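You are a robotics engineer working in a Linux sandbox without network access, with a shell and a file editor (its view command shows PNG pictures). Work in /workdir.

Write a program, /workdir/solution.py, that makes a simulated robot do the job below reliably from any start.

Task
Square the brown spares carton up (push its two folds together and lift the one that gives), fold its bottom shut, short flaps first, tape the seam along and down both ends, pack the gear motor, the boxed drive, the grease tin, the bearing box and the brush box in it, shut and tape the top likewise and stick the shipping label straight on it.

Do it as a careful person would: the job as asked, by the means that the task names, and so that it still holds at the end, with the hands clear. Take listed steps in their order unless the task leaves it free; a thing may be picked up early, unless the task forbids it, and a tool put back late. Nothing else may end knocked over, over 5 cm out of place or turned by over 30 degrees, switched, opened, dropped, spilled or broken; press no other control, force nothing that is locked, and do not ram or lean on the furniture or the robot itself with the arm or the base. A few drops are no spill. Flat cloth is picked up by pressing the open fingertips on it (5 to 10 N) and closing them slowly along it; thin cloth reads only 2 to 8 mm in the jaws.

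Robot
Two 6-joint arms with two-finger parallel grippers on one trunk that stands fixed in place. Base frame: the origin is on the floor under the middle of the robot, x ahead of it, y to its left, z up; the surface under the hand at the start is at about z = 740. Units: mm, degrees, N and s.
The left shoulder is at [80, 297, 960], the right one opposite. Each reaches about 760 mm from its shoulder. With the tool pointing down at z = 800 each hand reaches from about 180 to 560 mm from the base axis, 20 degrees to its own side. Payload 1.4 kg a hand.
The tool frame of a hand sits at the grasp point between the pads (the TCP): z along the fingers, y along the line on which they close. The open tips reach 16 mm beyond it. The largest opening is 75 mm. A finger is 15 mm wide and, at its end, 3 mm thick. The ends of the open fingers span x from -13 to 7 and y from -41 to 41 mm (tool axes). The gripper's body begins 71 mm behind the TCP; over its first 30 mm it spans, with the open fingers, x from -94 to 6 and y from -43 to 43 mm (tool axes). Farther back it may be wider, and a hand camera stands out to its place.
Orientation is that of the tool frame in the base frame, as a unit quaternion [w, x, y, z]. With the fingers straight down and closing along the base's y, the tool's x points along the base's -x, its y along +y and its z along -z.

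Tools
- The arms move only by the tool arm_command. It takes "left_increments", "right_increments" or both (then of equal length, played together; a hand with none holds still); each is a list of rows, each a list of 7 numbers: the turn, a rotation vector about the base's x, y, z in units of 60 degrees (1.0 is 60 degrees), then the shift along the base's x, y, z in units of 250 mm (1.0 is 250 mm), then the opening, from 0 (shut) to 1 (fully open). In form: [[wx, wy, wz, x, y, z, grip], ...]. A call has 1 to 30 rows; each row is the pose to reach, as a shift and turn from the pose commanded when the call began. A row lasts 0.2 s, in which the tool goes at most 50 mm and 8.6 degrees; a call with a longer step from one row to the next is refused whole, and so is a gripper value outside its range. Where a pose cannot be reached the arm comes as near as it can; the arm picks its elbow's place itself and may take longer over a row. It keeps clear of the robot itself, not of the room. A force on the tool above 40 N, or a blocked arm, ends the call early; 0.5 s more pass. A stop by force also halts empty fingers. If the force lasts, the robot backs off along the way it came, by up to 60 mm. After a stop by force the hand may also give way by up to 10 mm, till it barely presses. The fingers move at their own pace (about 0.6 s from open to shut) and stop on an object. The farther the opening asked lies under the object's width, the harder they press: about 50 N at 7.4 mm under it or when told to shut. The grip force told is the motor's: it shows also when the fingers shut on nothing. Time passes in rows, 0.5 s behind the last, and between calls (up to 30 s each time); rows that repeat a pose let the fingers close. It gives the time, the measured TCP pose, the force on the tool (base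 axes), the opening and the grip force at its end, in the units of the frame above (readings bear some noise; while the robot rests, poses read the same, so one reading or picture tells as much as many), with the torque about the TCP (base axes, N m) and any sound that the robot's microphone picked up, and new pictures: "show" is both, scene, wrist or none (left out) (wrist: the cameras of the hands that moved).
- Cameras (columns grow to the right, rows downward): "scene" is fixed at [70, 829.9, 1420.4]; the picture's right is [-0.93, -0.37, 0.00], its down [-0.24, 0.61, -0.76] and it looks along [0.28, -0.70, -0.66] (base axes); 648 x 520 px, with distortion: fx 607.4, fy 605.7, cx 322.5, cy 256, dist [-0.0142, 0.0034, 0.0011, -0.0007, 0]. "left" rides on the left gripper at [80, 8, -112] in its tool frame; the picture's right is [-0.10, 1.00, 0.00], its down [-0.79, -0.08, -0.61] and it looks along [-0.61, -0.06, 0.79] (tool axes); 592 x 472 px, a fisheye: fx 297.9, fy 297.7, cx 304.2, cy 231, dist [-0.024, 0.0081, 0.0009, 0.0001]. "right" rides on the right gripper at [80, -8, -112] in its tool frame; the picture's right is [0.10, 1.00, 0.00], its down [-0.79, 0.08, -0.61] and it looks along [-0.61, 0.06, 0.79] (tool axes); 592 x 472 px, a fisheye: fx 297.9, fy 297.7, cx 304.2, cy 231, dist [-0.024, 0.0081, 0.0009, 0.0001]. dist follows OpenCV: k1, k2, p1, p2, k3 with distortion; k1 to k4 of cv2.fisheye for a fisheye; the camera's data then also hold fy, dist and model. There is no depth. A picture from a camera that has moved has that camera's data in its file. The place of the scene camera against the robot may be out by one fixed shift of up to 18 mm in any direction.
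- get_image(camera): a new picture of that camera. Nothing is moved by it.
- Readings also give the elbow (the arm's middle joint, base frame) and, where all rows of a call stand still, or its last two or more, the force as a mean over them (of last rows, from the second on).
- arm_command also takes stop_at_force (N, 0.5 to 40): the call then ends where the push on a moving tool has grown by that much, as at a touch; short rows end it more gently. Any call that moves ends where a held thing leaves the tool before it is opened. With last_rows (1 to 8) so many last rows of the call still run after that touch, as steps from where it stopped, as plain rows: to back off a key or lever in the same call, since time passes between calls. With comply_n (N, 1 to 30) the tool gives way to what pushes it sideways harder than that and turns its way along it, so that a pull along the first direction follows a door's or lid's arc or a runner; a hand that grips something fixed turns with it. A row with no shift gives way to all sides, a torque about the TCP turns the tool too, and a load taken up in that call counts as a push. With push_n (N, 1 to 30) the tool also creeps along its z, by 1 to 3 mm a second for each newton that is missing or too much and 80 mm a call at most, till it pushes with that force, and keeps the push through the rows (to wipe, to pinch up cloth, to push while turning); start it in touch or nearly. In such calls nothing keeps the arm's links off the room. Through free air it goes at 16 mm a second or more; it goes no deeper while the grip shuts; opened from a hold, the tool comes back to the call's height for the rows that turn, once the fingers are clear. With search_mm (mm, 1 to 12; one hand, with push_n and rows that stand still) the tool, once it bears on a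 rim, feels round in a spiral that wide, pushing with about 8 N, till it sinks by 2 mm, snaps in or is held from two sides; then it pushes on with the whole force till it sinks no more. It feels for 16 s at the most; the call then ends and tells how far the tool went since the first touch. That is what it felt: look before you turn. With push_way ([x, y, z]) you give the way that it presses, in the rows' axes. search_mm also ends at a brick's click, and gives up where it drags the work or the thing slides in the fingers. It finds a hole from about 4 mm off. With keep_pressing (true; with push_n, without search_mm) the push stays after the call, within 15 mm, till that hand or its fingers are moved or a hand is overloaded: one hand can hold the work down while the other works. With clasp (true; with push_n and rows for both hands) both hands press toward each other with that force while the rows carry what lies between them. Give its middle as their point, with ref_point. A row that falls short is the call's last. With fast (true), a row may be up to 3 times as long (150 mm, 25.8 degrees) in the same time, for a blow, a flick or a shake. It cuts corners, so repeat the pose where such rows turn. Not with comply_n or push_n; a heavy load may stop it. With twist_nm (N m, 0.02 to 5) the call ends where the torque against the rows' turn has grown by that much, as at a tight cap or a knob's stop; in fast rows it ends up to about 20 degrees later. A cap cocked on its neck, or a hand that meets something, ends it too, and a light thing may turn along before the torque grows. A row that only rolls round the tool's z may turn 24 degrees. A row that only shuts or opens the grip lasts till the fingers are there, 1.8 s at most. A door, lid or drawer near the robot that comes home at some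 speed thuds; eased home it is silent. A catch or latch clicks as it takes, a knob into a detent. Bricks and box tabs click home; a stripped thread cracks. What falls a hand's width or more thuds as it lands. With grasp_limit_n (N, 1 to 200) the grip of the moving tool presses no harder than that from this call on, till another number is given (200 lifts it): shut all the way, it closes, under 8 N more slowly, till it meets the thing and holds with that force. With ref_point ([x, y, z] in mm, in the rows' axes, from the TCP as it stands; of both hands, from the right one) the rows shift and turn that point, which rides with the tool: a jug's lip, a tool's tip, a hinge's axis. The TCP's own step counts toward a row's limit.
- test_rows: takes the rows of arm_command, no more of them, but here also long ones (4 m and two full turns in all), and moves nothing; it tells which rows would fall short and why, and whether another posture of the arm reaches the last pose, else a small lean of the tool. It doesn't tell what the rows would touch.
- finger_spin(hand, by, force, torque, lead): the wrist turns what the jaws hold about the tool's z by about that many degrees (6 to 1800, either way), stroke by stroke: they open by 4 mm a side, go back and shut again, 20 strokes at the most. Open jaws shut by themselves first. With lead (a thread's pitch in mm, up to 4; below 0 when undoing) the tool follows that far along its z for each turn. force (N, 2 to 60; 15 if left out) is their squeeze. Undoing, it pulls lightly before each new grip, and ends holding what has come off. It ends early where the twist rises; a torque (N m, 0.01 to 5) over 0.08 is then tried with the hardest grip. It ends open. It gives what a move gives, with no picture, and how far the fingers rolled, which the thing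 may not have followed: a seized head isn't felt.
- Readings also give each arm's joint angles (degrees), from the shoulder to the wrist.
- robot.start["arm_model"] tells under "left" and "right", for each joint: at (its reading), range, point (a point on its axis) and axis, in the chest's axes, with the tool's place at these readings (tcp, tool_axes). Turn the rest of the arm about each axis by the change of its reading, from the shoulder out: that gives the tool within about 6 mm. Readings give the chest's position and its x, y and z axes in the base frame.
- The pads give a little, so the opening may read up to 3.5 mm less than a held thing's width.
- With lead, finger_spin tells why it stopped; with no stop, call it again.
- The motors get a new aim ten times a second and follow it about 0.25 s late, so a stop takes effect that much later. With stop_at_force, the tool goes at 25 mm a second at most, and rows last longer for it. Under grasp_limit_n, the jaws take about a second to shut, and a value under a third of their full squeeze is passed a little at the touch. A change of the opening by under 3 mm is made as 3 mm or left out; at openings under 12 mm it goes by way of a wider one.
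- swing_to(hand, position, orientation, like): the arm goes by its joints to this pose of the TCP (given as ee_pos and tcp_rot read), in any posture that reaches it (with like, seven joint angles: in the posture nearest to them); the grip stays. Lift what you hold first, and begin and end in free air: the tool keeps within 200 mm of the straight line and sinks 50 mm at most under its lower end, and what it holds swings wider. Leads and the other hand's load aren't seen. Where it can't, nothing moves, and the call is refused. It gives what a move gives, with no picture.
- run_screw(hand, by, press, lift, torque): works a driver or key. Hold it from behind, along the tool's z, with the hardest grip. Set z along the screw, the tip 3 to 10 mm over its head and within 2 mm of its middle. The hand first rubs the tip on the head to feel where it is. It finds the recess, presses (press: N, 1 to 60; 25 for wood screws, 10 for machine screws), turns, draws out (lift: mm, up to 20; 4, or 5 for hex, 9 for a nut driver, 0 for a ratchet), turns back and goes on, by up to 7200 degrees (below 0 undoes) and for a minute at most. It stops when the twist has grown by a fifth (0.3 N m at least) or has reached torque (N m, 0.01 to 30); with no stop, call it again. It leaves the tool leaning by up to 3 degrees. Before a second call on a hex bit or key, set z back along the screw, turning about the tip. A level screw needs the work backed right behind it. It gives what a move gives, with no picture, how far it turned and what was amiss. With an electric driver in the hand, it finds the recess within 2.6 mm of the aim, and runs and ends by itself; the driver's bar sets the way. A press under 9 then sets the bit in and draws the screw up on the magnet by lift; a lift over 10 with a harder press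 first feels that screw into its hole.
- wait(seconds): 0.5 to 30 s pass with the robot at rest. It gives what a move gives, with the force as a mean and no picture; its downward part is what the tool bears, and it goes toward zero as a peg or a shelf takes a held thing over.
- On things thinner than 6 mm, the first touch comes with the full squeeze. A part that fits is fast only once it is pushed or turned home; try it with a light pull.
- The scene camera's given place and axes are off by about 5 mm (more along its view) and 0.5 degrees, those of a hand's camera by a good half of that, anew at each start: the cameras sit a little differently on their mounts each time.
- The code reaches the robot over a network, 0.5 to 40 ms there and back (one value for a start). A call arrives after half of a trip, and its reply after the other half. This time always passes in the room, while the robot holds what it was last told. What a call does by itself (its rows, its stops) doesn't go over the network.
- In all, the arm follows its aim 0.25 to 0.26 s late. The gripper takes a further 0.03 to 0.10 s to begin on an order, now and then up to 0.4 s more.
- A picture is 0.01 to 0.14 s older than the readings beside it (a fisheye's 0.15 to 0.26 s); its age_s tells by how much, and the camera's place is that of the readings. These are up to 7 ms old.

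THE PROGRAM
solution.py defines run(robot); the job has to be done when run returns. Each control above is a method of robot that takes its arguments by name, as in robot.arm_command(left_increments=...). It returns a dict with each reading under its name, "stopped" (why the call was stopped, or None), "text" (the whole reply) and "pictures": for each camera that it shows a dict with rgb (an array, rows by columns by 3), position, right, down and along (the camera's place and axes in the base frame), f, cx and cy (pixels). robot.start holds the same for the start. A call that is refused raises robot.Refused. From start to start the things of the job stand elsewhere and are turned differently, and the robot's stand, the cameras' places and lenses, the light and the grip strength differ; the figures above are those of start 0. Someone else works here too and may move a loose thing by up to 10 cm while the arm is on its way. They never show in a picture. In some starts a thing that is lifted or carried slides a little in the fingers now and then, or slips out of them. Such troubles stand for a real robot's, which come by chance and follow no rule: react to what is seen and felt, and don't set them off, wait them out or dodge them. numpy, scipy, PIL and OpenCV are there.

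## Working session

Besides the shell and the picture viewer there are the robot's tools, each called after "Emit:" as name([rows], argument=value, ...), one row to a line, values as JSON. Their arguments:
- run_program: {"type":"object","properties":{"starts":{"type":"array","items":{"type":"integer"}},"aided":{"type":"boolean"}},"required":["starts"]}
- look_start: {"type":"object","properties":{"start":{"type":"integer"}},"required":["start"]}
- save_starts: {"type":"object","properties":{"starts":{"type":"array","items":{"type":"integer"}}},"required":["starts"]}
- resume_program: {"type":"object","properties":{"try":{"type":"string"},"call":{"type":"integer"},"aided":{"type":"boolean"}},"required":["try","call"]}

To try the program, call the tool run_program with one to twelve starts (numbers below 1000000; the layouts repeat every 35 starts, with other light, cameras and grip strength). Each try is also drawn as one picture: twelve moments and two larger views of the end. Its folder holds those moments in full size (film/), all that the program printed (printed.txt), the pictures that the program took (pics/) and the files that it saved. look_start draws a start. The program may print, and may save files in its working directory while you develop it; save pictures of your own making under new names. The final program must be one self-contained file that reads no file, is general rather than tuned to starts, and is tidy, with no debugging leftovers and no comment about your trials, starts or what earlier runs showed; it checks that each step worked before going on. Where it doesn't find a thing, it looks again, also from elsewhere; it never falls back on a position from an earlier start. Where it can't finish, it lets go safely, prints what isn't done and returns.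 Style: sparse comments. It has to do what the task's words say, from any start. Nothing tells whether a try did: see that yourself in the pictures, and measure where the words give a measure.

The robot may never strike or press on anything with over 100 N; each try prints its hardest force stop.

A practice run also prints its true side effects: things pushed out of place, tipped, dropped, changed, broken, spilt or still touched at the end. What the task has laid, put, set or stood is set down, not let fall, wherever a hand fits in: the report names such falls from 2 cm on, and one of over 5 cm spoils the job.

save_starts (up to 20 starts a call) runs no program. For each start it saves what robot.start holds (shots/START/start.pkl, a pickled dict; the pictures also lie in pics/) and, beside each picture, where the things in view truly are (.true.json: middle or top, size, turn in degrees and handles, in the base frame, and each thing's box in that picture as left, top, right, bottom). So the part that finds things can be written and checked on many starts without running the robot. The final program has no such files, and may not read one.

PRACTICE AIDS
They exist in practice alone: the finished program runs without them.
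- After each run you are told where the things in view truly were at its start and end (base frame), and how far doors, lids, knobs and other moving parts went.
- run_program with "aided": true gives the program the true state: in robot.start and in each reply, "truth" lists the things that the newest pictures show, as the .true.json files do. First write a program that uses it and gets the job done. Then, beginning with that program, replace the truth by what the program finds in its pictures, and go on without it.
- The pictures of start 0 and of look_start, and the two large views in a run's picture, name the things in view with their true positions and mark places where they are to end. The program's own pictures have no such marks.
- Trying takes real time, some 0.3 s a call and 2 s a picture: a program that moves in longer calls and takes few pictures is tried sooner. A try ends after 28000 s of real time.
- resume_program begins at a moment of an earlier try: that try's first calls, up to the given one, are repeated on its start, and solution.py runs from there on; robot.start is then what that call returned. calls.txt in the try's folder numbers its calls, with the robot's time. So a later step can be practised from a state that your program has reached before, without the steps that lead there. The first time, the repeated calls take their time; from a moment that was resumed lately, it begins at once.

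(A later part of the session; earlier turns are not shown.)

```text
AGAIN t=861 tape the top left hand out of reach, approached as far as the arm can ['tape:1491', 'move:356']
AGAIN t=946 tape the top right hand out of reach, approached as far as the arm can ['tape:1489', 'go:1464', 'move:356']
AGAIN t=1028 tape the top right hand out of reach, approached as far as the arm can ['tape:1489', 'go:1464', 'move:356']
AGAIN t=1110 tape the top right hand out of reach, approached as far as the arm can ['tape:1489', 'go:1464', 'move:356']
AGAIN t=1193 tape the top right hand out of reach, approached as far as the arm can ['tape:1489', 'go:1464', 'move:356']
FAILED tape the top out of patience ['attempt:1855', 'note:1978']

start 24: the program ran to its end; ended at 1041 s after 497 calls; force stops 0; side effects: none; picture: runs/108_start24/film.png
truly, at the start (base frame, mm): brown spares carton middle [471.0, 66.0, 742.0], turned -77.0 degrees; gear motor middle [411.0, -506.0, 760.0], turned 72.0 degrees; brown spares carton inside top [427.0, 56.0, 823.0], turned -77.0 degrees; boxed drive middle [477.0, 282.0, 756.0], turned 35.0 degrees; grease tin middle [680.0, -482.0, 760.0], turned 7.0 degrees; bearing box middle [386.0, 318.0, 754.0], turned -28.0 degrees; brush box middle [661.0, 385.0, 751.0], turned 134.0 degrees; shipping label middle [742.0, 197.0, 815.0], turned -70.0 degrees; brown spares carton right bottom flap middle [430.0, -144.0, 745.0], turned to -0.0 degrees (shut 90.0, open 0.0); brown spares carton back bottom flap middle [418.0, -111.0, 751.0], turned to 0.0 degrees (shut 90.0, open 0.0)
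truly, at the end (base frame, mm): brown spares carton middle [526.0, -64.0, 792.0], turned -96.0 degrees; gear motor middle [468.0, -97.0, 767.0], turned 176.0 degrees; brown spares carton inside top [444.0, -55.0, 748.0], turned -96.0 degrees; boxed drive middle [481.0, 7.0, 763.0], turned -11.0 degrees; grease tin middle [409.0, -109.0, 767.0], turned -138.0 degrees; bearing box middle [419.0, 15.0, 761.0], turned 175.0 degrees; brush box middle [418.0, -47.0, 754.0], turned -6.0 degrees; shipping label middle [742.0, 197.0, 815.0], turned -70.0 degrees; brown spares carton back top flap middle [364.0, -45.0, 884.0], turned to 1.1 degrees (shut 90.0, open 0.0); brown spares carton right top flap middle [437.0, -132.0, 851.0], turned to 73.1 degrees (shut 90.0, open 0.0); brown spares carton left top flap middle [461.0, 97.0, 860.0], turned to -59.7 degrees (shut 90.0, open 0.0); brown spares carton front top flap middle [525.0, -64.0, 884.0], turned to 0.4 degrees (shut 90.0, open 0.0); brown spares carton right wall middle [432.0, -170.0, 792.0], turned to 90.7 degrees (shut 90.0, open 0.0); brown spares carton left wall middle [457.0, 62.0, 792.0], turned to 90.7 degrees (shut 90.0, open 0.0); brown spares carton back wall middle [363.0, -44.0, 792.0], turned to 89.3 degrees (shut 90.0, open 0.0); brown spares carton right bottom flap middle [437.0, -130.0, 745.0], turned to 89.7 degrees (shut 90.0, open 0.0)
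truly, parts that move: brown spares carton right bottom flap turns from 90 (shut) to 0 (open) degrees: -0 at the start, -0 to 144.3 on the way, 89.7 at the end; brown spares carton back bottom flap turns from 90 (shut) to 0 (open) degrees: 0 at the start, -2.2 to 90.3 on the way, 90 at the end; brown spares carton left bottom flap turns from 90 (shut) to 0 (open) degrees: 0 at the start, 0 to 143.6 on the way, 89.7 at the end; brown spares carton left wall turns from 90 (shut) to 0 (open) degrees: 2 at the start, 2 to 135 on the way, 90.7 at the end; brown spares carton front bottom flap turns from 90 (shut) to 0 (open) degrees: 0 at the start, -2.2 to 90.4 on the way, 90 at the end; brown spares carton back wall turns from 90 (shut) to 0 (open) degrees: 178 at the start, 45 to 178 on the way, 89.3 at the end; brown spares carton left top flap turns from 90 (shut) to 0 (open) degrees: 0 at the start, -109.6 to 0.6 on the way, -59.7 at the end; brown spares carton front top flap turns from 90 (shut) to 0 (open) degrees: 0 at the start, 0 to 10.8 on the way, 0.4 at the end
FAILED fold the short top flaps it does not take effect ['attempt:1856']

start 25: the program ran to its end; ended at 637 s after 333 calls; force stops 5, the hardest at 54 N; side effects: none; picture: runs/108_start25/film.png
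truly, at the start (base frame, mm): brown spares carton middle [364.0, 26.0, 742.0], turned -88.0 degrees; gear motor middle [300.0, -485.0, 760.0], turned -133.0 degrees; brown spares carton inside top [320.0, 25.0, 823.0], turned -88.0 degrees; boxed drive middle [384.0, 309.0, 756.0], turned -97.0 degrees; grease tin middle [470.0, -502.0, 760.0], turned -81.0 degrees; bearing box middle [348.0, 196.0, 754.0], turned -38.0 degrees; brush box middle [258.0, 231.0, 751.0], turned -135.0 degrees; shipping label middle [524.0, 290.0, 815.0], turned -94.0 degrees; red tape gun middle [391.0, -319.0, 769.0], turned 11.0 degrees; brown spares carton right bottom flap middle [283.0, -171.0, 745.0], turned to -0.0 degrees (shut 90.0, open 0.0); brown spares carton right wall middle [370.0, -169.0, 745.0], turned to 2.0 degrees (shut 90.0, open 0.0); brown spares carton back bottom flap middle [278.0, -136.0, 751.0], turned to 0.0 degrees (shut 90.0, open 0.0); brown spares carton back wall middle [369.0, -133.0, 751.0], turned to 178.0 degrees (shut 90.0, open 0.0); label feeder middle [550.0, 288.0, 777.0], turned -94.0 degrees; brown spares carton back top flap middle [461.0, -131.0, 751.0], turned to 0.0 degrees (shut 90.0, open 0.0)
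truly, at the end (base frame, mm): brown spares carton middle [463.0, 2.0, 792.0], turned -90.0 degrees; gear motor middle [410.0, -53.0, 767.0], turned 6.0 degrees; brown spares carton inside top [381.0, 1.0, 748.0], turned -90.0 degrees; boxed drive middle [405.0, 56.0, 763.0], turned -177.0 degrees; grease tin middle [352.0, -66.0, 767.0], turned -76.0 degrees; bearing box middle [402.0, 164.0, 754.0], turned -40.0 degrees; brush box middle [258.0, 231.0, 751.0], turned -135.0 degrees; shipping label middle [524.0, 290.0, 815.0], turned -94.0 degrees; brown spares carton left wall middle [380.0, 118.0, 792.0], turned to 90.0 degrees (shut 90.0, open 0.0); brown spares carton left top flap middle [380.0, 142.0, 872.0], turned to -35.4 degrees (shut 90.0, open 0.0); label feeder middle [550.0, 288.0, 777.0], turned -94.0 degrees; brown spares carton back bottom flap middle [340.0, 1.0, 742.0], turned to 90.2 degrees (shut 90.0, open 0.0); brown spares carton back wall middle [299.0, 1.0, 792.0], turned to 90.0 degrees (shut 90.0, open 0.0); brown spares carton front bottom flap middle [422.0, 1.0, 742.0], turned to 90.2 degrees (shut 90.0, open 0.0); brown spares carton right top flap middle [382.0, -139.0, 872.0], turned to -35.0 degrees (shut 90.0, open 0.0); brown spares carton back top flap middle [300.0, 1.0, 884.0], turned to 0.8 degrees (shut 90.0, open 0.0)
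truly, parts that move: brown spares carton right bottom flap turns from 90 (shut) to 0 (open) degrees: -0 at the start, -0 to 145 on the way, 89.9 at the end; brown spares carton right wall turns from 90 (shut) to 0 (open) degrees: 2 at the start, 2 to 135 on the way, 90 at the end; brown spares carton back bottom flap turns from 90 (shut) to 0 (open) degrees: 0 at the start, -3.5 to 90.3 on the way, 90.2 at the end; brown spares carton back wall turns from 90 (shut) to 0 (open) degrees: 178 at the start, 45 to 178 on the way, 90 at the end; brown spares carton back top flap turns from 90 (shut) to 0 (open) degrees: 0 at the start, -4.5 to 1.1 on the way, 0.8 at the end; brown spares carton left bottom flap turns from 90 (shut) to 0 (open) degrees: 0 at the start, 0 to 143.5 on the way, 89.9 at the end; brown spares carton left wall turns from 90 (shut) to 0 (open) degrees: 2 at the start, 2 to 135 on the way, 90 at the end; brown spares carton front bottom flap turns from 90 (shut) to 0 (open) degrees: 0 at the start, -5.3 to 90.3 on the way, 90.2 at the end
AGAIN t=527 pack the bearing box the bearing box has moved ['placed:1866', 'pack:1805', 'carry:1786']
AGAIN t=537 pack the bearing box stopped in row 6 (left hand): the force on the tool passed its limit at 54 N (the readings are from after the  ['placed:1866', 'pack:1805', 'carry:1787']
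AGAIN t=561 pack the bearing box stopped in row 6 (left hand): the force on the tool passed its limit at 52 N (the readings are from after the  ['placed:1866', 'pack:1805', 'carry:1787']
AGAIN t=586 pack the bearing box stopped in row 6 (left hand): the force on the tool passed its limit at 52 N (the readings are from after the  ['placed:1866', 'pack:1805', 'carry:1787']
AGAIN t=611 pack the bearing box stopped in row 6 (left hand): the force on the tool passed its limit at 49 N (the readings are from after the  ['placed:1866', 'pack:1805', 'carry:1787']
AGAIN t=637 pack the bearing box stopped in row 6 (left hand): the force on the tool passed its limit at 49 N (the readings are from after the  ['placed:1866', 'pack:1805', 'carry:1787']
FAILED pack the bearing box out of patience ['attempt:1855', 'note:1978']

start 26: the program ran to its end; ended at 655 s after 364 calls; force stops 0; side effects: none; picture: runs/108_start26/film.png
truly, at the start (base frame, mm): brown spares carton middle [535.0, 230.0, 742.0], turned -90.0 degrees; gear motor middle [472.0, -304.0, 760.0], turned 21.0 degrees; brown spares carton inside top [490.0, 230.0, 823.0], turned -90.0 degrees; boxed drive middle [536.0, 426.0, 756.0], turned 103.0 degrees; grease tin middle [624.0, -316.0, 760.0], turned -110.0 degrees; bearing box middle [391.0, 428.0, 754.0], turned 0.0 degrees; brush box middle [463.0, 574.0, 751.0], turned 5.0 degrees; shipping label middle [655.0, 445.0, 815.0], turned -90.0 degrees; brown spares carton right bottom flap middle [448.0, 35.0, 745.0], turned to -0.0 degrees (shut 90.0, open 0.0); brown spares carton back bottom flap middle [444.0, 70.0, 751.0], turned to 0.0 degrees (shut 90.0, open 0.0); brown spares carton back wall middle [535.0, 70.0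, 751.0], turned to 178.0 degrees (shut 90.0, open 0.0); brown spares carton front bottom flap middle [444.0, 230.0, 742.0], turned to 0.0 degrees (shut 90.0, open 0.0); red tape gun middle [559.0, -146.0, 769.0], turned 10.0 degrees; brown spares carton left bottom flap middle [448.0, 265.0, 748.0], turned to 0.0 degrees (shut 90.0, open 0.0); brown spares carton back top flap middle [626.0, 70.0, 751.0], turned to 0.0 degrees (shut 90.0, open 0.0); brown spares carton left wall middle [535.0, 265.0, 748.0], turned to 2.0 degrees (shut 90.0, open 0.0)
truly, at the end (base frame, mm): brown spares carton middle [533.0, 73.0, 792.0], turned -89.0 degrees; gear motor middle [477.0, 34.0, 767.0], turned -165.0 degrees; brown spares carton inside top [451.0, 71.0, 748.0], turned -89.0 degrees; boxed drive middle [476.0, 127.0, 763.0], turned 4.0 degrees; grease tin middle [424.0, -10.0, 767.0], turned 94.0 degrees; bearing box middle [549.0, 162.0, 761.0], turned -83.0 degrees; brush box middle [463.0, 574.0, 751.0], turned 5.0 degrees; shipping label middle [655.0, 445.0, 815.0], turned -90.0 degrees; brown spares carton back top flap middle [369.0, 68.0, 884.0], turned to 0.3 degrees (shut 90.0, open 0.0); brown spares carton right top flap middle [455.0, -69.0, 872.0], turned to -35.3 degrees (shut 90.0, open 0.0); brown spares carton front top flap middle [533.0, 73.0, 884.0], turned to -0.0 degrees (shut 90.0, open 0.0); brown spares carton right wall middle [454.0, -46.0, 792.0], turned to 89.6 degrees (shut 90.0, open 0.0); brown spares carton back wall middle [369.0, 68.0, 792.0], turned to 90.4 degrees (shut 90.0, open 0.0); brown spares carton left top flap middle [447.0, 211.0, 872.0], turned to -35.1 degrees (shut 90.0, open 0.0); brown spares carton right bottom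 flap middle [452.0, -5.0, 746.0], turned to 89.9 degrees (shut 90.0, open 0.0); brown spares carton back bottom flap middle [410.0, 69.0, 742.0], turned to 90.2 degrees (shut 90.0, open 0.0)
truly, parts that move: brown spares carton right bottom flap turns from 90 (shut) to 0 (open) degrees: -0 at the start, -0 to 143.7 on the way, 89.9 at the end; brown spares carton back bottom flap turns from 90 (shut) to 0 (open) degrees: 0 at the start, -2.7 to 90.3 on the way, 90.2 at the end; brown spares carton back wall turns from 90 (shut) to 0 (open) degrees: 178 at the start, 45 to 178 on the way, 90.4 at the end; brown spares carton front bottom flap turns from 90 (shut) to 0 (open) degrees: 0 at the start, -2.4 to 90.3 on the way, 90.2 at the end; brown spares carton left bottom flap turns from 90 (shut) to 0 (open) degrees: 0 at the start, 0 to 144 on the way, 89.9 at the end; brown spares carton back top flap turns from 90 (shut) to 0 (open) degrees: 0 at the start, -5.8 to 0.7 on the way, 0.3 at the end; brown spares carton left wall turns from 90 (shut) to 0 (open) degrees: 2 at the start, 2 to 135 on the way, 89.6 at the end; brown spares carton right wall turns from 90 (shut) to 0 (open) degrees: 2 at the start, 2 to 135 on the way, 89.6 at the end
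AGAIN t=434 pack the gear motor the gear motor has moved ['placed:1866', 'pack:1808', 'carry:1786']
AGAIN t=575 pack the bearing box stopped in row 19 (left hand): the held thing left the tool; the commanded pose is now the measured one ['placed:1866', 'pack:1808', 'carry:1799']
AGAIN t=602 pack the bearing box the bearing box is not to be found ['look_again:1837']
AGAIN t=621 pack the bearing box the bearing box is not to be found ['look_again:1837']
AGAIN t=638 pack the bearing box the bearing box is not to be found ['look_again:1837']
AGAIN t=656 pack the bearing box the bearing box is not to be found ['look_again:1837']
FAILED pack the bearing box out of patience ['attempt:1855', 'note:1978']

start 27: the program ran to its end; ended at 951 s after 481 calls; force stops 0; side effects: none; picture: runs/108_start27/film.png
truly, at the start (base frame, mm): gear motor middle [299.0, -298.0, 760.0], turned -94.0 degrees; brown spares carton inside top [378.0, 221.0, 823.0], turned -100.0 degrees; boxed drive middle [268.0, 367.0, 756.0], turned -82.0 degrees; grease tin middle [481.0, -295.0, 760.0], turned 94.0 degrees; bearing box middle [418.0, 417.0, 754.0], turned -94.0 degrees; brush box middle [322.0, 447.0, 751.0], turned 178.0 degrees; shipping label middle [509.0, 432.0, 815.0], turned -89.0 degrees; red tape gun middle [483.0, -181.0, 769.0], turned 2.0 degrees; label feeder middle [535.0, 432.0, 777.0], turned -89.0 degrees; brown spares carton left bottom flap middle [342.0, 262.0, 748.0], turned to 0.0 degrees (shut 90.0, open 0.0); brown spares carton right wall middle [389.0, 21.0, 745.0], turned to 2.0 degrees (shut 90.0, open 0.0); brown spares carton right bottom flap middle [303.0, 36.0, 745.0], turned to -0.0 degrees (shut 90.0, open 0.0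); brown spares carton right top flap middle [475.0, 6.0, 745.0], turned to -0.0 degrees (shut 90.0, open 0.0)
truly, at the end (base frame, mm): brown spares carton middle [412.0, 93.0, 792.0], turned -30.0 degrees; shipping label middle [394.0, 53.0, 845.0], turned -119.0 degrees; brown spares carton left top flap middle [305.0, 60.0, 839.0], turned to 90.0 degrees (shut 90.0, open 0.0); brown spares carton front top flap middle [392.0, 58.0, 843.0], turned to 90.3 degrees (shut 90.0, open 0.0); brown spares carton left wall middle [270.0, 80.0, 792.0], turned to 90.0 degrees (shut 90.0, open 0.0); brown spares carton back top flap middle [350.0, -14.0, 843.0], turned to 90.2 degrees (shut 90.0, open 0.0); brown spares carton back wall middle [330.0, -49.0, 792.0], turned to 90.0 degrees (shut 90.0, open 0.0); brown spares carton right top flap middle [437.0, -16.0, 839.0], turned to 90.0 degrees (shut 90.0, open 0.0); red tape gun middle [496.0, -184.0, 769.0], turned 3.0 degrees; label feeder middle [534.0, 432.0, 777.0], turned -89.0 degrees; brown spares carton right wall middle [472.0, -36.0, 792.0], turned to 90.0 degrees (shut 90.0, open 0.0)
truly, parts that move: brown spares carton left bottom flap turns from 90 (shut) to 0 (open) degrees: 0 at the start, 0 to 142.6 on the way, 89.7 at the end; brown spares carton right wall turns from 90 (shut) to 0 (open) degrees: 2 at the start, 2 to 135 on the way, 90 at the end; brown spares carton right bottom flap turns from 90 (shut) to 0 (open) degrees: -0 at the start, -0 to 145.8 on the way, 89.7 at the end; brown spares carton right top flap turns from 90 (shut) to 0 (open) degrees: -0 at the start, -72.9 to 126.6 on the way, 90 at the end; brown spares carton front bottom flap turns from 90 (shut) to 0 (open) degrees: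 0 at the start, -6.9 to 90.3 on the way, 90 at the end; brown spares carton left wall turns from 90 (shut) to 0 (open) degrees: 2 at the start, 2 to 135 on the way, 90 at the end; brown spares carton back bottom flap turns from 90 (shut) to 0 (open) degrees: 0 at the start, -2.3 to 90.3 on the way, 90 at the end; brown spares carton left top flap turns from 90 (shut) to 0 (open) degrees: 0 at the start, -73.7 to 128.1 on the way, 90 at the end

start 28: the program ran to its end; ended at 230 s after 143 calls; force stops 1, the hardest at 40 N; side effects: so carton is still touched; so carton front bottom is still touched; picture: runs/108_start28/film.png
truly, at the start (base frame, mm): gear motor middle [421.0, -401.0, 760.0], turned 102.0 degrees; brown spares carton inside top [490.0, 130.0, 823.0], turned -90.0 degrees; boxed drive middle [406.0, 328.0, 756.0], turned 150.0 degrees; grease tin middle [608.0, -392.0, 760.0], turned -59.0 degrees; bearing box middle [440.0, 490.0, 754.0], turned 55.0 degrees; brush box middle [526.0, 435.0, 751.0], turned 34.0 degrees; shipping label middle [655.0, 345.0, 815.0], turned -90.0 degrees; brown spares carton back bottom flap middle [444.0, -30.0, 751.0], turned to 0.0 degrees (shut 90.0, open 0.0); brown spares carton right bottom flap middle [448.0, -65.0, 745.0], turned to -0.0 degrees (shut 90.0, open 0.0); brown spares carton left bottom flap middle [448.0, 165.0, 748.0], turned to 0.0 degrees (shut 90.0, open 0.0); brown spares carton front bottom flap middle [444.0, 130.0, 742.0], turned to 0.0 degrees (shut 90.0, open 0.0); brown spares carton back wall middle [535.0, -30.0, 751.0], turned to 178.0 degrees (shut 90.0, open 0.0); brown spares carton left wall middle [535.0, 165.0, 748.0], turned to 2.0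 degrees (shut 90.0, open 0.0); brown spares carton right wall middle [535.0, -65.0, 745.0], turned to 2.0 degrees (shut 90.0, open 0.0); brown spares carton left top flap middle [622.0, 165.0, 748.0], turned to 0.0 degrees (shut 90.0, open 0.0); brown spares carton back top flap middle [626.0, -30.0, 751.0], turned to 0.0 degrees (shut 90.0, open 0.0)
truly, at the end (base frame, mm): brown spares carton middle [249.0, 191.0, 813.0], turned -64.0 degrees; gear motor middle [421.0, -401.0, 760.0], turned 102.0 degrees; boxed drive middle [406.0, 328.0, 756.0], turned 150.0 degrees; grease tin middle [608.0, -392.0, 760.0], turned -59.0 degrees; bearing box middle [440.0, 490.0, 754.0], turned 55.0 degrees; brush box middle [526.0, 435.0, 751.0], turned 34.0 degrees; shipping label middle [655.0, 345.0, 815.0], turned -90.0 degrees; brown spares carton back bottom flap middle [271.0, 91.0, 971.0], turned to -0.8 degrees (shut 90.0, open 0.0); brown spares carton back wall middle [343.0, 135.0, 935.0], turned to 113.3 degrees (shut 90.0, open 0.0); brown spares carton back top flap middle [415.0, 178.0, 900.0], turned to -0.3 degrees (shut 90.0, open 0.0); brown spares carton left bottom flap middle [178.0, 224.0, 934.0], turned to 0.3 degrees (shut 90.0, open 0.0); brown spares carton right bottom flap middle [276.0, 19.0, 882.0], turned to -0.1 degrees (shut 90.0, open 0.0); brown spares carton left wall middle [247.0, 266.0, 900.0], turned to 66.7 degrees (shut 90.0, open 0.0); brown spares carton right wall middle [345.0, 60.0, 848.0], turned to 66.7 degrees (shut 90.0, open 0.0); brown spares carton left top flap middle [316.0, 307.0, 867.0], turned to 0.0 degrees (shut 90.0, open 0.0); brown spares carton right top flap middle [414.0, 102.0, 815.0], turned to -0.0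 degrees (shut 90.0, open 0.0)
truly, parts that move: brown spares carton back bottom flap turns from 90 (shut) to 0 (open) degrees: 0 at the start, -2.4 to 2.4 on the way, -0.8 at the end; brown spares carton right bottom flap turns from 90 (shut) to 0 (open) degrees: -0 at the start, -0.1 to -0 on the way, -0.1 at the end; brown spares carton left bottom flap turns from 90 (shut) to 0 (open) degrees: 0 at the start, 0 to 0.3 on the way, 0.3 at the end; brown spares carton front bottom flap turns from 90 (shut) to 0 (open) degrees: 0 at the start, 0 to 0.9 on the way, 0.9 at the end; brown spares carton back wall turns from 90 (shut) to 0 (open) degrees: 178 at the start, 45.1 to 178 on the way, 113.3 at the end; brown spares carton left wall turns from 90 (shut) to 0 (open) degrees: 2 at the start, 2 to 134.9 on the way, 66.7 at the end; brown spares carton right wall turns from 90 (shut) to 0 (open) degrees: 2 at the start, 2 to 134.9 on the way, 66.7 at the end; brown spares carton left top flap turns from 90 (shut) to 0 (open) degrees: 0 at the start, 0 to 0 on the way, 0 at the end
AGAIN t=90 square the carton stopped in row 10 (right hand): the force on the tool passed its limit at 40 N (the readings are from after th ['square:1159', 'move:356']
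AGAIN t=140 stand the carton up the carton is not as it should be ['stand_up:1194', 'release:1206', 'see_carton:1026']
AGAIN t=164 stand the carton up the carton is not as it should be ['look_again:1833', 'see_carton:1026']
AGAIN t=186 stand the carton up the carton is not as it should be ['look_again:1833', 'see_carton:1026']
AGAIN t=208 stand the carton up the carton is not as it should be ['look_again:1833', 'see_carton:1026']
AGAIN t=230 stand the carton up the carton is not as it should be ['look_again:1833', 'see_carton:1026']
FAILED stand the carton up out of patience ['attempt:1855', 'note:1978']

start 29: the program ran to its end; ended at 943 s after 491 calls; force stops 0; side effects: none; picture: runs/108_start29/film.png
truly, at the start (base frame, mm): brown spares carton middle [466.0, 157.0, 742.0], turned -75.0 degrees; gear motor middle [368.0, -357.0, 760.0], turned 124.0 degrees; brown spares carton inside top [423.0, 146.0, 823.0], turned -75.0 degrees; boxed drive middle [481.0, 469.0, 756.0], turned 130.0 degrees; grease tin middle [606.0, -351.0, 760.0], turned 78.0 degrees; bearing box middle [404.0, 352.0, 754.0], turned -82.0 degrees; brush box middle [352.0, 473.0, 751.0], turned -19.0 degrees; shipping label middle [610.0, 322.0, 815.0], turned -79.0 degrees; brown spares carton left bottom flap middle [372.0, 168.0, 748.0], turned to 0.0 degrees (shut 90.0, open 0.0); brown spares carton left wall middle [457.0, 191.0, 748.0], turned to 2.0 degrees (shut 90.0, open 0.0); brown spares carton back bottom flap middle [420.0, -21.0, 751.0], turned to 0.0 degrees (shut 90.0, open 0.0); brown spares carton right bottom flap middle [433.0, -54.0, 745.0], turned to -0.0 degrees (shut 90.0, open 0.0); brown spares carton front bottom flap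 middle [378.0, 133.0, 742.0], turned to 0.0 degrees (shut 90.0, open 0.0); brown spares carton left top flap middle [541.0, 214.0, 748.0], turned to 0.0 degrees (shut 90.0, open 0.0); brown spares carton front top flap middle [554.0, 181.0, 742.0], turned to 0.0 degrees (shut 90.0, open 0.0); label feeder middle [635.0, 327.0, 777.0], turned -79.0 degrees
truly, at the end (base frame, mm): brown spares carton middle [437.0, 78.0, 792.0], turned -31.0 degrees; shipping label middle [417.0, 29.0, 845.0], turned -121.0 degrees; brown spares carton left top flap middle [329.0, 47.0, 839.0], turned to 90.0 degrees (shut 90.0, open 0.0); brown spares carton left wall middle [294.0, 68.0, 792.0], turned to 90.4 degrees (shut 90.0, open 0.0); brown spares carton front top flap middle [416.0, 43.0, 843.0], turned to 90.3 degrees (shut 90.0, open 0.0); brown spares carton back top flap middle [373.0, -27.0, 843.0], turned to 90.2 degrees (shut 90.0, open 0.0); brown spares carton back wall middle [352.0, -62.0, 792.0], turned to 89.6 degrees (shut 90.0, open 0.0); red tape gun middle [471.0, -200.0, 769.0], turned 16.0 degrees; brown spares carton right top flap middle [460.0, -31.0, 839.0], turned to 90.0 degrees (shut 90.0, open 0.0); brown spares carton right wall middle [495.0, -52.0, 792.0], turned to 90.4 degrees (shut 90.0, open 0.0); label feeder middle [635.0, 327.0, 777.0], turned -79.0 degrees
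truly, parts that move: brown spares carton left bottom flap turns from 90 (shut) to 0 (open) degrees: 0 at the start, 0 to 141.2 on the way, 89.7 at the end; brown spares carton left wall turns from 90 (shut) to 0 (open) degrees: 2 at the start, 2 to 135 on the way, 90.4 at the end; brown spares carton back bottom flap turns from 90 (shut) to 0 (open) degrees: 0 at the start, -3.1 to 90.3 on the way, 90 at the end; brown spares carton right bottom flap turns from 90 (shut) to 0 (open) degrees: -0 at the start, -0 to 141.4 on the way, 89.7 at the end; brown spares carton front bottom flap turns from 90 (shut) to 0 (open) degrees: 0 at the start, -6 to 90.3 on the way, 90 at the end; brown spares carton left top flap turns from 90 (shut) to 0 (open) degrees: 0 at the start, -73.5 to 127.4 on the way, 90 at the end; brown spares carton front top flap turns from 90 (shut) to 0 (open) degrees: 0 at the start, -0.4 to 90.3 on the way, 90.3 at the end; brown spares carton back wall turns from 90 (shut) to 0 (open) degrees: 178 at the start, 45 to 178 on the way, 89.6 at the end
AGAIN t=446 pack the gear motor the gear motor has moved ['placed:1866', 'pack:1808', 'carry:1786']
```

```bash
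cd /workdir/src; sed -n 283,500p job.py
```

```text
        goals = {}
        for h in hands:
            goals[h] = vec(290, 290 * SIDE[h], 1040), aimed(-15 * SIDE[h], 25), 0
        self.travel(**goals)

    def turn_carton(self, place, az):
        """Carries the carton by an upright long flap to a place, with its seam toward az."""
        arms, c = self.arms, self.carton
        share = np.linspace(0, 1, 7)
        skew, along = (g.reshape(-1, 1) for g in np.meshgrid(np.arange(-10, 56, 5.0), np.arange(-45, 46, 15.0)))
        boxes, options = TRUNK + self.boxes('carton'), []
        for hand, k, back, by in product(HANDS, (1, 3), (0, 180), wrap(az - c.az, 180) + vec(-180, 0, 180)):
            if abs(by) < 125 and abs(c.flaps[k]) < 15:
                p = c.centre + share[:, None] * (place - c.centre) + apply(rot(Z, by * share), c.crease(k) - c.centre + 60 * Z + along[..., None] * c.out(0))
                R = aimed(c.az + back + by * share, skew)
                room = np.minimum(ease(hand, p + 12 * Z, R, hand_balls(50), boxes).min(-1), ease(hand, p[:, 0], R[:, 0], PALM, c.boxes()))
                room = np.minimum(room, joints_for(hand, p[:, ::6] + 50 * Z, R[:, ::6])[1].min(-1) + 5)
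                score = np.minimum(room, 15) - .08 * np.abs(along[:, 0]) - .02 * abs(by) - .03 * np.abs(skew[:, 0])
                i = score.argmax()
                options.append((score[i], hand, p[i], R[i], by))
        score, hand, p, R, by = max(options, key=lambda option: option[0])
        self.note('turn', score, hand, by)
        self.rest(OTHER[hand])
        self.travel(**{hand: (p[0] + 50 * Z, R[0], .65)})
        arms.move({hand: [(p[0], R[0], .65)]}, speed=70)
        self.pinch(hand)
        self.guesses = [Carton(c.centre + f * (place - c.centre), wrap(c.az + f * by - 30, 180) + 30, c.hinge, c.flaps) for f in (.33, .67, 1)]
        arms.move({hand: [(a + 14 * Z, b, 0) for a, b in zip(p, R)]}, speed=80, turn=30)
        arms.move({hand: [(p[-1], R[-1], 0)]}, speed=30)
        self.release(hand, (p[-1] + 50 * Z, R[-1]), self.guesses[-1])

    # Folding

    def fork(self, hand, x, inward, up, lean):
        """Open jaws at a hand's flap: the upper fingertip folds it, the lower one centres the carton from outside the wall."""
        c, s = self.carton, SIDE[hand]
        k = c.facing(s * Y)
        S = aimed(azimuth(-c.out(k)), lean, -90 * s)
        R = S @ rot(-Y, x[:, 1:])
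        upper = c.crease(k) - inward[:, None] * c.out(k) + up[:, None] * Z + x[:, :1, None] * S[..., 0]
        return upper - TIP * R[..., 2] - 38 * R[..., 1] * np.sign(R[..., 2:, 1]), R

    def fold_pair(self, deep, dwell=.5):
        """Folds the flaps to the left and right together, as far as the last of the given stages, and lets go."""
        arms, c = self.arms, self.carton
        splayed = bool(c.flaps[[c.facing(Y), c.facing(-Y)]].min() < -12)
        there = [(-72, 50, 45)] * splayed + [(-30, 50, 45), (0, 48, 45), (28, 47, 45), (48, 42, 45), (54, 20, 42)] + deep
        stages = np.array(there + deep[-2::-1] + [(52, 15, 38), (40, 50, 42), (5, 80, 42), (-35, 85, 45)], float)
        boxes = TRUNK + self.boxes('carton') + [box for k in range(4) if k % 2 != c.facing(Y) % 2 for box in c.boxes()[2 * k:2 * k + 2]]

        def score(x):
            room = [ease(h, *self.fork(h, x[:, (0, 1 + i)], *stages.T), hand_balls(75), boxes).min(-1) for i, h in enumerate(HANDS)]
            return np.minimum(np.minimum(*room), 14) - np.abs(x - (15, 0, 0)) @ (.08, .08, .08)

        x, room = search(score, (0, -10, -10), (50, 30, 30), size=60, rounds=5)
        self.note('fork', x, room)
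        ways = {h: [(p, R, 1) for p, R in zip(*(a[0] for a in self.fork(h, x[None, (0, 1 + i)], *stages.T)))] for i, h in enumerate(HANDS)}
        last = len(there) - 1
        self.travel(**{h: way[0] for h, way in ways.items()})
        arms.move({h: way[1:2] for h, way in ways.items()}, speed=70)
        for k in range(2, last):
            arms.track({h: way[k] for h, way in ways.items()}, tries=1)
        arms.track({h: way[last] for h, way in ways.items()}, within=2.5, tries=4)
        arms.ask('wait', seconds=dwell)
        self.watch('over')
        arms.move({h: way[last + 1:] for h, way in ways.items()}, speed=90)

    def fold_short(self):
        self.fold_pair([(54, 0, 35), (48, -24, 27), (44, -33, 23) if self.packed else (34, -44, 19)], 28 if self.packed else 5)
        self.carton.flaps[::2] = 88
        self.see_carton()

    def bending(self, hand, stages, lo, hi, best):
        """Poses for pinching the flap on a hand's side, at stages (the flap's angle, the distance from its crease)."""
        c, s = self.carton, SIDE[hand]
        k = c.facing(s * Y)
        angle, up = np.array(stages, float).T
        F = rot(Z, c.az + 90 * k) @ rot(-Y, angle)

        def poses(x):
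            return c.crease(k) + apply(F, vec(0, s * x[:, 1:], up)), F @ aimed(-90 * s, x[:, :1])

        x, room = self.best(hand, poses, lo, hi, 30, ['carton'], lambda x: np.abs(x - best) @ (.1, .1))
        self.note('bend', x, room)
        return list(zip(*(a[0] for a in poses(x[None]))))

    def start_long_flap(self):
        """Bends the left long flap over the short ones, while the right hand's open fingers between them hold both down."""
        arms, c = self.arms, self.carton
        k = c.facing(Y)
        bent = Carton(c.centre, c.az, c.hinge, 30 * (np.arange(4) == k)).boxes()

        def poses(x):
            return tipped(c.at(0, 0, c.hinge - TABLE + vec(105, 25, -17)) - x[:, 1:, None] * c.out(k), aimed(azimuth(c.out(k)), x[:, :1]).repeat(3, 1))[:2]

        x, room = self.best('right', poses, (15, 0), (35, 30), 75, ['carton'], extra=bent[2:4] + bent[6:], enough=30)
        self.note('start', x, room)
        hold = [(p, R, 1) for p, R in zip(*(a[0] for a in poses(x[None])))]
        way = self.bending('left', [(0, 120), (0, 62), (28, 62), (42, 62), (57, 62), (28, 62), (28, 125)], (45, 75), (60, 95), (52, 90))

        def go(stages, grip):
            arms.move({'left': [(*way[k], grip) for k in stages]}, speed=70, turn=25)

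        self.travel(right=hold[0], left=(*way[0], .6))
        go([1], .6)
        self.pinch('left')
        arms.move({'right': hold[1:]}, speed=50)
        self.watch('wedged')
        go([2], 0)
        self.watch('started')
        arms.move({'right': [hold[1], hold[0], (hold[0][0] - 110 * c.out(k) + 20 * Z, *hold[0][1:])]}, speed=100)
        go([3, 4], 0)
        arms.ask('wait', seconds=12)
        self.watch('bent')
        go([5], 0)
        go([5, 6], .4)
        c.flaps[k] = 30
        self.see_carton()

    def fold_long(self):
        self.fold_pair([(55, 10, 38), (55, 2, 35)])
        self.carton.flaps[1::2] = 50
        self.see_carton()

    def pinning(self, along, force=0, up=0):
        """The left hand's open fingers on both long flaps."""
        c = self.carton
        return pushing('left', c.lid(along, 0, up), aimed(c.az, 29), -force * Z, 1)

    def hold_shut(self):
        arms = self.arms
        self.travel(left=self.pinning(-50, up=75))
        for height in (45, 22, 5, 2):
            arms.track({'left': self.pinning(-50, up=height)}, tries=1)
        arms.move({'left': [self.pinning(-50, 20)]}, speed=40)
        self.carton.flaps[:] = 90
        self.watch('held')

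    # Taping

    def holding(self, roller, G, force=0 * Z, weight=GUN_WEIGHT, grip=0):
        """The right hand's waypoint for a place of the gun's roller and a direction of its axes."""
        loads = (force, roller), (weight * Z, roller + G @ (GUN_MASS - ROLLER))
        return (*pressing('right', roller + G @ (HANDLE - ROLLER), G @ self.gun_grip, *loads), grip)

    def gun_load(self):
        return {'right': np.column_stack([(GUN_BALLS[:, :3] - HANDLE) @ self.gun_grip, GUN_BALLS[:, 3]])}

    def gun_room(self, centre, az, grip, cant=0):
        """How easily the hand comes to a gun that lies so, and lifts it, with a grip that is canted about the handle."""
        R = (rot(Z, az) @ rot(X, cant) @ grip)[..., None, :, :].repeat(3, -3)
        handle = (centre + apply(rot(Z, az), HANDLE))[..., None, :]
        way = handle + vec(0, 0, (0, 0, 70)) - vec(0, 85, 0)[:, None] * R[..., 2]
        return ease('right', way, R, hand_balls(52), TRUNK + self.boxes('tape gun')).min(-1)

    def carrying_grip(self, gun, *later):
        """The grip and cant that best suit the gun where it lies and at later places, and the room that they leave."""
        lean, cant = (part.ravel() for part in np.meshgrid(np.arange(-30, 51, 5.0), np.arange(-12, 13, 4.0)))
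        grips = aimed(180 * (lean < 20), lean)
        room = np.min([self.gun_room(place.centre, place.az, grips, cant * (place is gun)) for place in (gun, *later)], 0)
        k = (np.minimum(room, 10) - .03 * np.abs(lean - 20) - .3 * np.abs(cant)).argmax()
        self.note('grip', lean[k], cant[k], room[k])
        return grips[k], cant[k], room[k]

    def take_gun(self, grip, cant=0):
        arms, self.gun_grip = self.arms, grip

        def at(back=0, lift=0, weight=0, opening=.7):
            G = rot(Z, self.things['tape gun'].az) @ rot(X, cant)
            roller = self.things['tape gun'].at(*HANDLE) + G @ (ROLLER - HANDLE - back * grip[:, 2]) + lift * Z
            return self.holding(roller, G, weight=weight, grip=opening)

        self.travel(right=at(85))
        self.confirm('tape gun', 'right', 30)
        arms.move({'right': [at(60), at()]}, speed=70)
        arms.track({'right': at()}, within=2, tries=1, most=3)
        if not 17 < arms.grip('right', 0, hold=3, grasp_limit_n=200) < 27:
            raise Failed('the gun is not between the fingers')
        self.watch('gripped', 'right')
        way, gun = [at(0, lift, GUN_WEIGHT, 0) for lift in (5, 75)], self.things.pop('tape gun')
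        self.gun_home, self.load = self.gun_home or gun, ('right', gun, partial(self.put_gun, gun))
        arms.move({'right': way}, speed=80)
        return gun

    def put_gun(self, place):
        def at(by, weight=GUN_WEIGHT, opening=0):
            return self.holding(place.at(*ROLLER) + by, rot(Z, place.az), weight=weight, grip=opening)

        self.travel(right=at(75 * Z), loads=self.gun_load())
        self.arms.move({'right': [at(12 * Z)]}, speed=90)
        self.arms.move({'right': [at(0), at(0, 0)]}, speed=35)
        self.things['tape gun'], self.load = place, None
        self.arms.grip('right', .7)
        self.arms.move({'right': [at(-85 * rot(Z, place.az) @ self.gun_grip[:, 2], 0, .7)]})
        self.confirm('tape gun', 'right', 40)

    def parking_place(self, *grips):
        """Where the gun is out of the way, and can be reached with each of the grips."""
        work, boxes = self.work_place(), self.boxes('tape gun')
        if self.carton.name == 'flat carton':
            boxes.append(block(self.carton.at(0, -200), self.carton.az, (200, 200, 60)))

        def score(x):
            centre = vec(x[:, 0], x[:, 1], TABLE)
            balls = centre[:, None] + apply(rot(Z, x[:, 2:]), GUN_BALLS[:, :3])
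            reach = [2.5 * self.gun_room(centre, x[:, 2], grip) for grip in grips]
            clear = gaps(balls, GUN_BALLS[:, 3], boxes).min(-1)
            apart = (norm((balls - work)[..., :2]) - GUN_BALLS[:, 3]).min(-1) - 165
            inside = on_table(balls[:, 5:], self.corner).min(-1) - 20
            rooms = np.stack([*reach, clear, apart, inside])
            return np.minimum(rooms.min(0), 30) + .1 * np.minimum(rooms, 70).sum(0)

        x, room = search(score, (200, -750, -150), (700, -100, 130), size=480)
        self.note('park', x, room)
        return Thing('tape gun', x, x[2])

    def gun_ready(self):
        gun = self.things['tape gun']
```

```bash
cd /workdir/src; sed -n 500,712p job.py
```

```text
        gun = self.things['tape gun']
        return self.gun_room(gun.centre, gun.az, WORKING_GRIP) > 2

    def turn_gun(self, wanted=WORKING_GRIP):
        """Lays the gun down anew, so that the hand can take it with the wanted grip."""
        grip, cant, _ = self.carrying_grip(self.things['tape gun'])
        place = self.parking_place(grip, wanted)
        self.take_gun(grip, cant)
        self.put_gun(place)

    def roller_miss(self, roller):
        """Where the left camera sees the roller, less where it is thought to be; in the carton's axes."""
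        c, (view,) = self.carton, self.views('left')
        fit = Fit([view], c, (4, 4, 1.5, .5, .5, .5, .5, .5), others=self.others('carton')).refine((15, 10, 7) + FINE)
        miss = tape_end(fit.settled()[0], fit.thing.lid(*roller), rot(Z, fit.thing.az))
        if miss is None:
            raise Failed('the roller is not to be seen')
        return miss

    def tape(self):
        """Tapes up the far end, along the seam and down the near end, where tipping the gun cuts the tape."""
        if not self.gun_ready():
            self.turn_gun()
        place = self.take_gun(WORKING_GRIP)
        self.hold_shut()
        arms, c = self.arms, self.carton
        A, wall = rot(Z, c.az), HALF[0] + ROLLER_RADIUS
        miss = np.zeros(3)  # how far the roller is off its place in the hand, in the gun's axes

        def at(along, up, tilt, push=0, press=0):
            G = A @ rot(-Y, tilt) @ np.column_stack([-Z, X, -Y])
            return self.holding(c.lid(along, 0, up) - G @ miss, G, A @ vec(push, 0, -press))

        def roller():
            p, R = arms.pose('right')
            return (p + R @ WORKING_GRIP.T @ (ROLLER - HANDLE + miss) - c.lid()) @ A

        def go(*stages, speed=35, **how):
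            arms.move({'right': [at(*stage) for stage in stages]}, speed=speed, **how)
            self.note(np.array(stages[-1]), roller(), miss)

        def correct(by):
            miss[:] += WORKING_GRIP @ arms.pose('right')[1].T @ A @ by

        def feel(axis, distance):
            correct((distance - roller() @ axis) * axis)

        self.travel(right=at(140, 40, 0), loads=self.gun_load())
        correct(self.roller_miss(roller()))
        go((160, 10, 0), (160, -40, 0), speed=80)
        go((wall, -40, 0, -6))
        feel(X, wall)
        go((wall, -40, 0, -8), hold=2)
        self.watch('wall')
        go((wall, 0, 0, -6), (wall + 2, 32, 0), (104, 30, 5), (102, 13, 8, 0, 7))
        feel(Z, 13)
        self.watch('top')
        arms.move({'left': [self.pinning(-85, 14)], 'right': [at(60, 13, 10, 0, 7)]}, speed=35)
        correct(self.roller_miss(roller()) * Y)
        go((32, 13, 12, 0, 7))
        low, lean, pin = aimed(c.az, 41), aimed(c.az - 45, 45), c.lid(25, 35)
        arms.move({'left': [self.pinning(-85), tipped(c.lid(-90, 10, 24), low, 1)]}, speed=60)
        arms.move({'left': [tipped(c.lid(-90, 150, 35), low), tipped(c.lid(40, 150, 40), lean)]})
        go((-40, 13, 35, 0, 7), (-85, 13, 48, 0, 7))
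        feel(Z, 13)
        arms.move({'left': [tipped(pin + 20 * Z, lean), tipped(pin, lean), pushing('left', pin, lean, -20 * Z)]}, speed=70)
        self.watch('pinned')
        go((-120, 13, 48, 0, 6))
        for beyond in (-158, -170, -182):
            go((beyond, 13 if beyond == -158 else 0, 48), (beyond, -18, 48))
            if roller()[2] < -8:
                break
        go((-wall, -18, 48, 5))
        feel(X, -wall)
        go((-wall, -47, 48, 6))
        go((-wall, -43, 26, 6), turn=15, hold=1)
        self.watch('cut')
        go((-165, -40, 30), speed=60)
        arms.move({'left': [tipped(pin + 20 * Z, lean), tipped(pin + 60 * Z + 130 * A[:, 1], lean)]})
        go((-175, 0, 40), (-160, 45, 40), speed=60)
        self.put_gun(place)
        self.see_carton()

    def gun_is_home(self):
        gun = self.things['tape gun']
        return norm(gun.centre - self.gun_home.centre) < 28 and abs(wrap(gun.az - self.gun_home.az)) < 15

    def return_gun(self):
        self.rest('left')
        grip, cant, room = self.carrying_grip(self.things['tape gun'], self.gun_home)
        if room < 0:
            return self.turn_gun(self.carrying_grip(self.gun_home)[0])
        self.take_gun(grip, cant)
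        self.put_gun(self.gun_home)

    # Labelling

    def take_label(self):
        """Pinches the end that sticks out of the feeder, with one finger above and one below, and draws the label off."""
        arms, c, feeder = self.arms, self.carton, self.things['label feeder']

        def poses(x):
            points = np.stack([feeder.at(-69, 0, 75), feeder.at(-190, 0, 125), c.at(-37, LABEL_ASIDE, 120), c.at(-90, LABEL_ASIDE, 190)])
            return tipped(points, aimed(vec(feeder.az, feeder.az, c.az, c.az), x[:, :1], 90 * np.sign(x[:, 1:])))[:2]

        x, room = self.best('left', poses, (42, -1), (52, 1), 45, ['label feeder', 'carton'], lambda x: .2 * np.abs(x[:, 0] - 48) - x[:, 1])
        self.note('label', x, room)
        self.label_grip = aimed(0, x[0], 90 * np.sign(x[1]))

        def at(along, up, grip):
            feeder = self.things['label feeder']
            return tipped(feeder.at(along, 0, 75 + up), rot(Z, feeder.az) @ self.label_grip, grip)

        self.rest('right')
        self.travel(left=at(-135, 10, .6))
        for along in (-98, -69):
            self.confirm('label feeder', 'left', 25)
            arms.move({'left': [at(along, 2, .6)]}, speed=40)
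        arms.track({'left': at(-69, 2, .6)}, within=2, tries=1, most=3)
        arms.move({'left': [at(-67, 10, 0)]}, hold=3, grasp_limit_n=200)
        arms.move({'left': [at(-90, 16, 0), at(-130, 22, 0), at(-190, 50, 0), at(-190, 130, 0)]}, speed=60)

    def stick_label(self):
        """Sets the hanging label's far end on the carton, and lowers the rest about that end."""
        self.take_label()
        arms = self.arms

        def at(slope, grip=0, back=0, up=0):
            c = self.carton
            point = c.lid(36 - 76 * cos(slope) - back, LABEL_ASIDE, 16 + 76 * sin(slope) + up)
            return tipped(point, rot(Z, c.az) @ self.label_grip, grip)

        self.travel(left=at(56, up=45), loads={'left': np.array([(x, 0, z, 22) for x in (-20, 20) for z in (40, 90)])})
        self.update_carton(self.views('left'))
        arms.move({'left': [at(56, up=15)]}, speed=50)
        arms.track({'left': at(56, up=12)}, within=1.5, tries=2, most=3)
        arms.move({'left': [at(slope) for slope in (56, 45, 30, 15, 0)]}, speed=30)
        arms.grip('left', .2)
        arms.move({'left': [at(0, .2, 15, 4), at(0, .2, 45, 20), at(0, .2, 55, 70)]}, speed=35)
        self.see_carton()

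    def rub_label(self):
        arms, c = self.arms, self.carton

        def at(along, grip, force=0, up=0):
            return pushing('left', c.lid(along, LABEL_ASIDE, up), aimed(c.az - 10, 24), -force * Z, grip)

        self.rest('right')
        self.travel(left=at(0, 0, up=40))
        for grip, stops in ((0, (0, 42)), (0, (0, -42)), (.65, (0, 42)), (.65, (0, -42))):
            arms.move({'left': [at(0, grip, up=15), at(0, grip), at(0, grip, 9)]}, speed=50, hold=2)
            arms.move({'left': [at(stops[1], grip, 9)]}, speed=25, hold=3)
            arms.move({'left': [at(stops[1], grip), at(stops[1], grip, up=20)]}, speed=60)
        arms.shift('left', 50 * Z)

    # Turning over

    def lay_down(self):
        """Clasps the carton by a top corner and rolls it over its far edge, so that its open end faces the robot."""
        arms, c, place = self.arms, self.carton, self.work_place()
        u, v = c.out(0), c.out(1)
        start, end = c.at(-96), place + 135 * u + max(0, 140 - on_table(place, self.corner)) * X
        # Each stage: the share of the way, the distance short of the end, the height, and the hands' roll.
        share, back, height, roll = np.array([(0, 0, 162, 0), (.3, 160, 215, 8), (.7, 170, 255, 16), (1, 180, 280, 22), (1, 150, 266, 22),
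                                              (1, 100, 258, 22), (1, 50, 241, 22), (1, 0, 216, 22)], float).T
        pivots = start + share[:, None] * (end - back[:, None] * u - start) + height[:, None] * Z

        def poses(x, s):
            """The pad of the lower finger meets the wall with its edge, which holds and yet lets the carton swing."""
            R = rot(v, x[:, :1] + roll) @ aimed(c.az - 90 * s, x[:, 1:2], -90 * s) @ rot(-Y, x[:, 2:])
            return pivots + s * HALF[1] * v - TIP * R[..., 2] + 37.5 * R[..., 1] * np.sign(R[..., 2:, 1]), R

        ways = {}
        for h in HANDS:
            x, room = self.best(h, lambda x: poses(x, SIDE[h]), (-60, 30, -10), (10, 34, 15), 75, ['carton'],
                                lambda x: np.abs(x - (-30, 32, 4)) @ (.1, .2, .2))
            self.note('clasp', h, x, room)
            ways[SIDE[h]] = h, *(a[0] for a in poses(x[None], SIDE[h]))

        def at(k, gap=0, force=0, up=0):
            return [(*pressing(h, p[k] + gap * s * v + up * Z, R[k], (-force * s * v, pivots[k] + HALF[1] * s * v)), 1) for s, (h, p, R) in ways.items()]

        self.travel(**dict(zip(HANDS, at(0, 40, up=30))))
        arms.both([at(0, 15), at(0), at(0, 0, 8)], speed=50)
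        self.guesses = [Lying('lying carton', end - back * u, c.az) for back in (74, 170)]
        arms.both([at(k, 0, 8) for k in range(1, len(pivots))], speed=65)
        self.watch('laid')
        arms.both([at(-1), at(-1, 30, up=5)], speed=60)
        self.things['carton'], self.guesses = self.guesses[0], [c]
        self.see_carton()

    def set_upright(self):
        """Takes the lying carton by a long flap and stands it on its bottom."""
        arms, c, place = self.arms, self.carton, self.work_place()
        tip, share = vec(0, 0, 10, 27, 45, 63, 80, 90, 90), vec(0, 0, .2, .45, .7, .9, 1, 1, 1)
        height = 118.5 * cos(tip) + 92.5 * sin(tip) + vec(0, *[16] * 7, 0)
        centres = c.centre + share[:, None] * (place - c.centre) + height[:, None] * Z
        roof = [(c.at(0, 0, 235), rot(Z, c.az), vec(92.5, 83.5, 2))]
        boxes, options = TRUNK + self.boxes('carton'), []
        for hand in HANDS:
            def poses(x):
                A = rot(Z, c.az + share * (SIDE[hand] * x[:, 2:] - c.az)) @ rot(Y, tip)
                p, R = centres + apply(A, vec(-76, 81.7 * SIDE[hand], x[:, 1:2])), A @ aimed(0, x[:, :1])
                return np.hstack([p, p[:, (0, -1)] - 50 * R[..., 2][:, (0, -1)]]), np.hstack([R, R[:, (0, -1)]])

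            def score(x):
                p, R = poses(x)
                rooms = [ease(hand, p, R, hand_balls(45), boxes).min(-1), ease(hand, p[:, 0], R[:, 0], hand_balls(45), roof),
                         ease(hand, p[:, 0], R[:, 0], PALM, c.boxes())]
                return np.minimum(np.min(rooms, 0), 15) - np.abs(x - (75, 20, 50)) @ (.05, .02, .02)

            x, room = search(score, (60, -40, 0), (95, 70, 90), size=120)
            options.append((room, hand, *(a[0] for a in poses(x[None])), SIDE[hand] * x[2], x))
```

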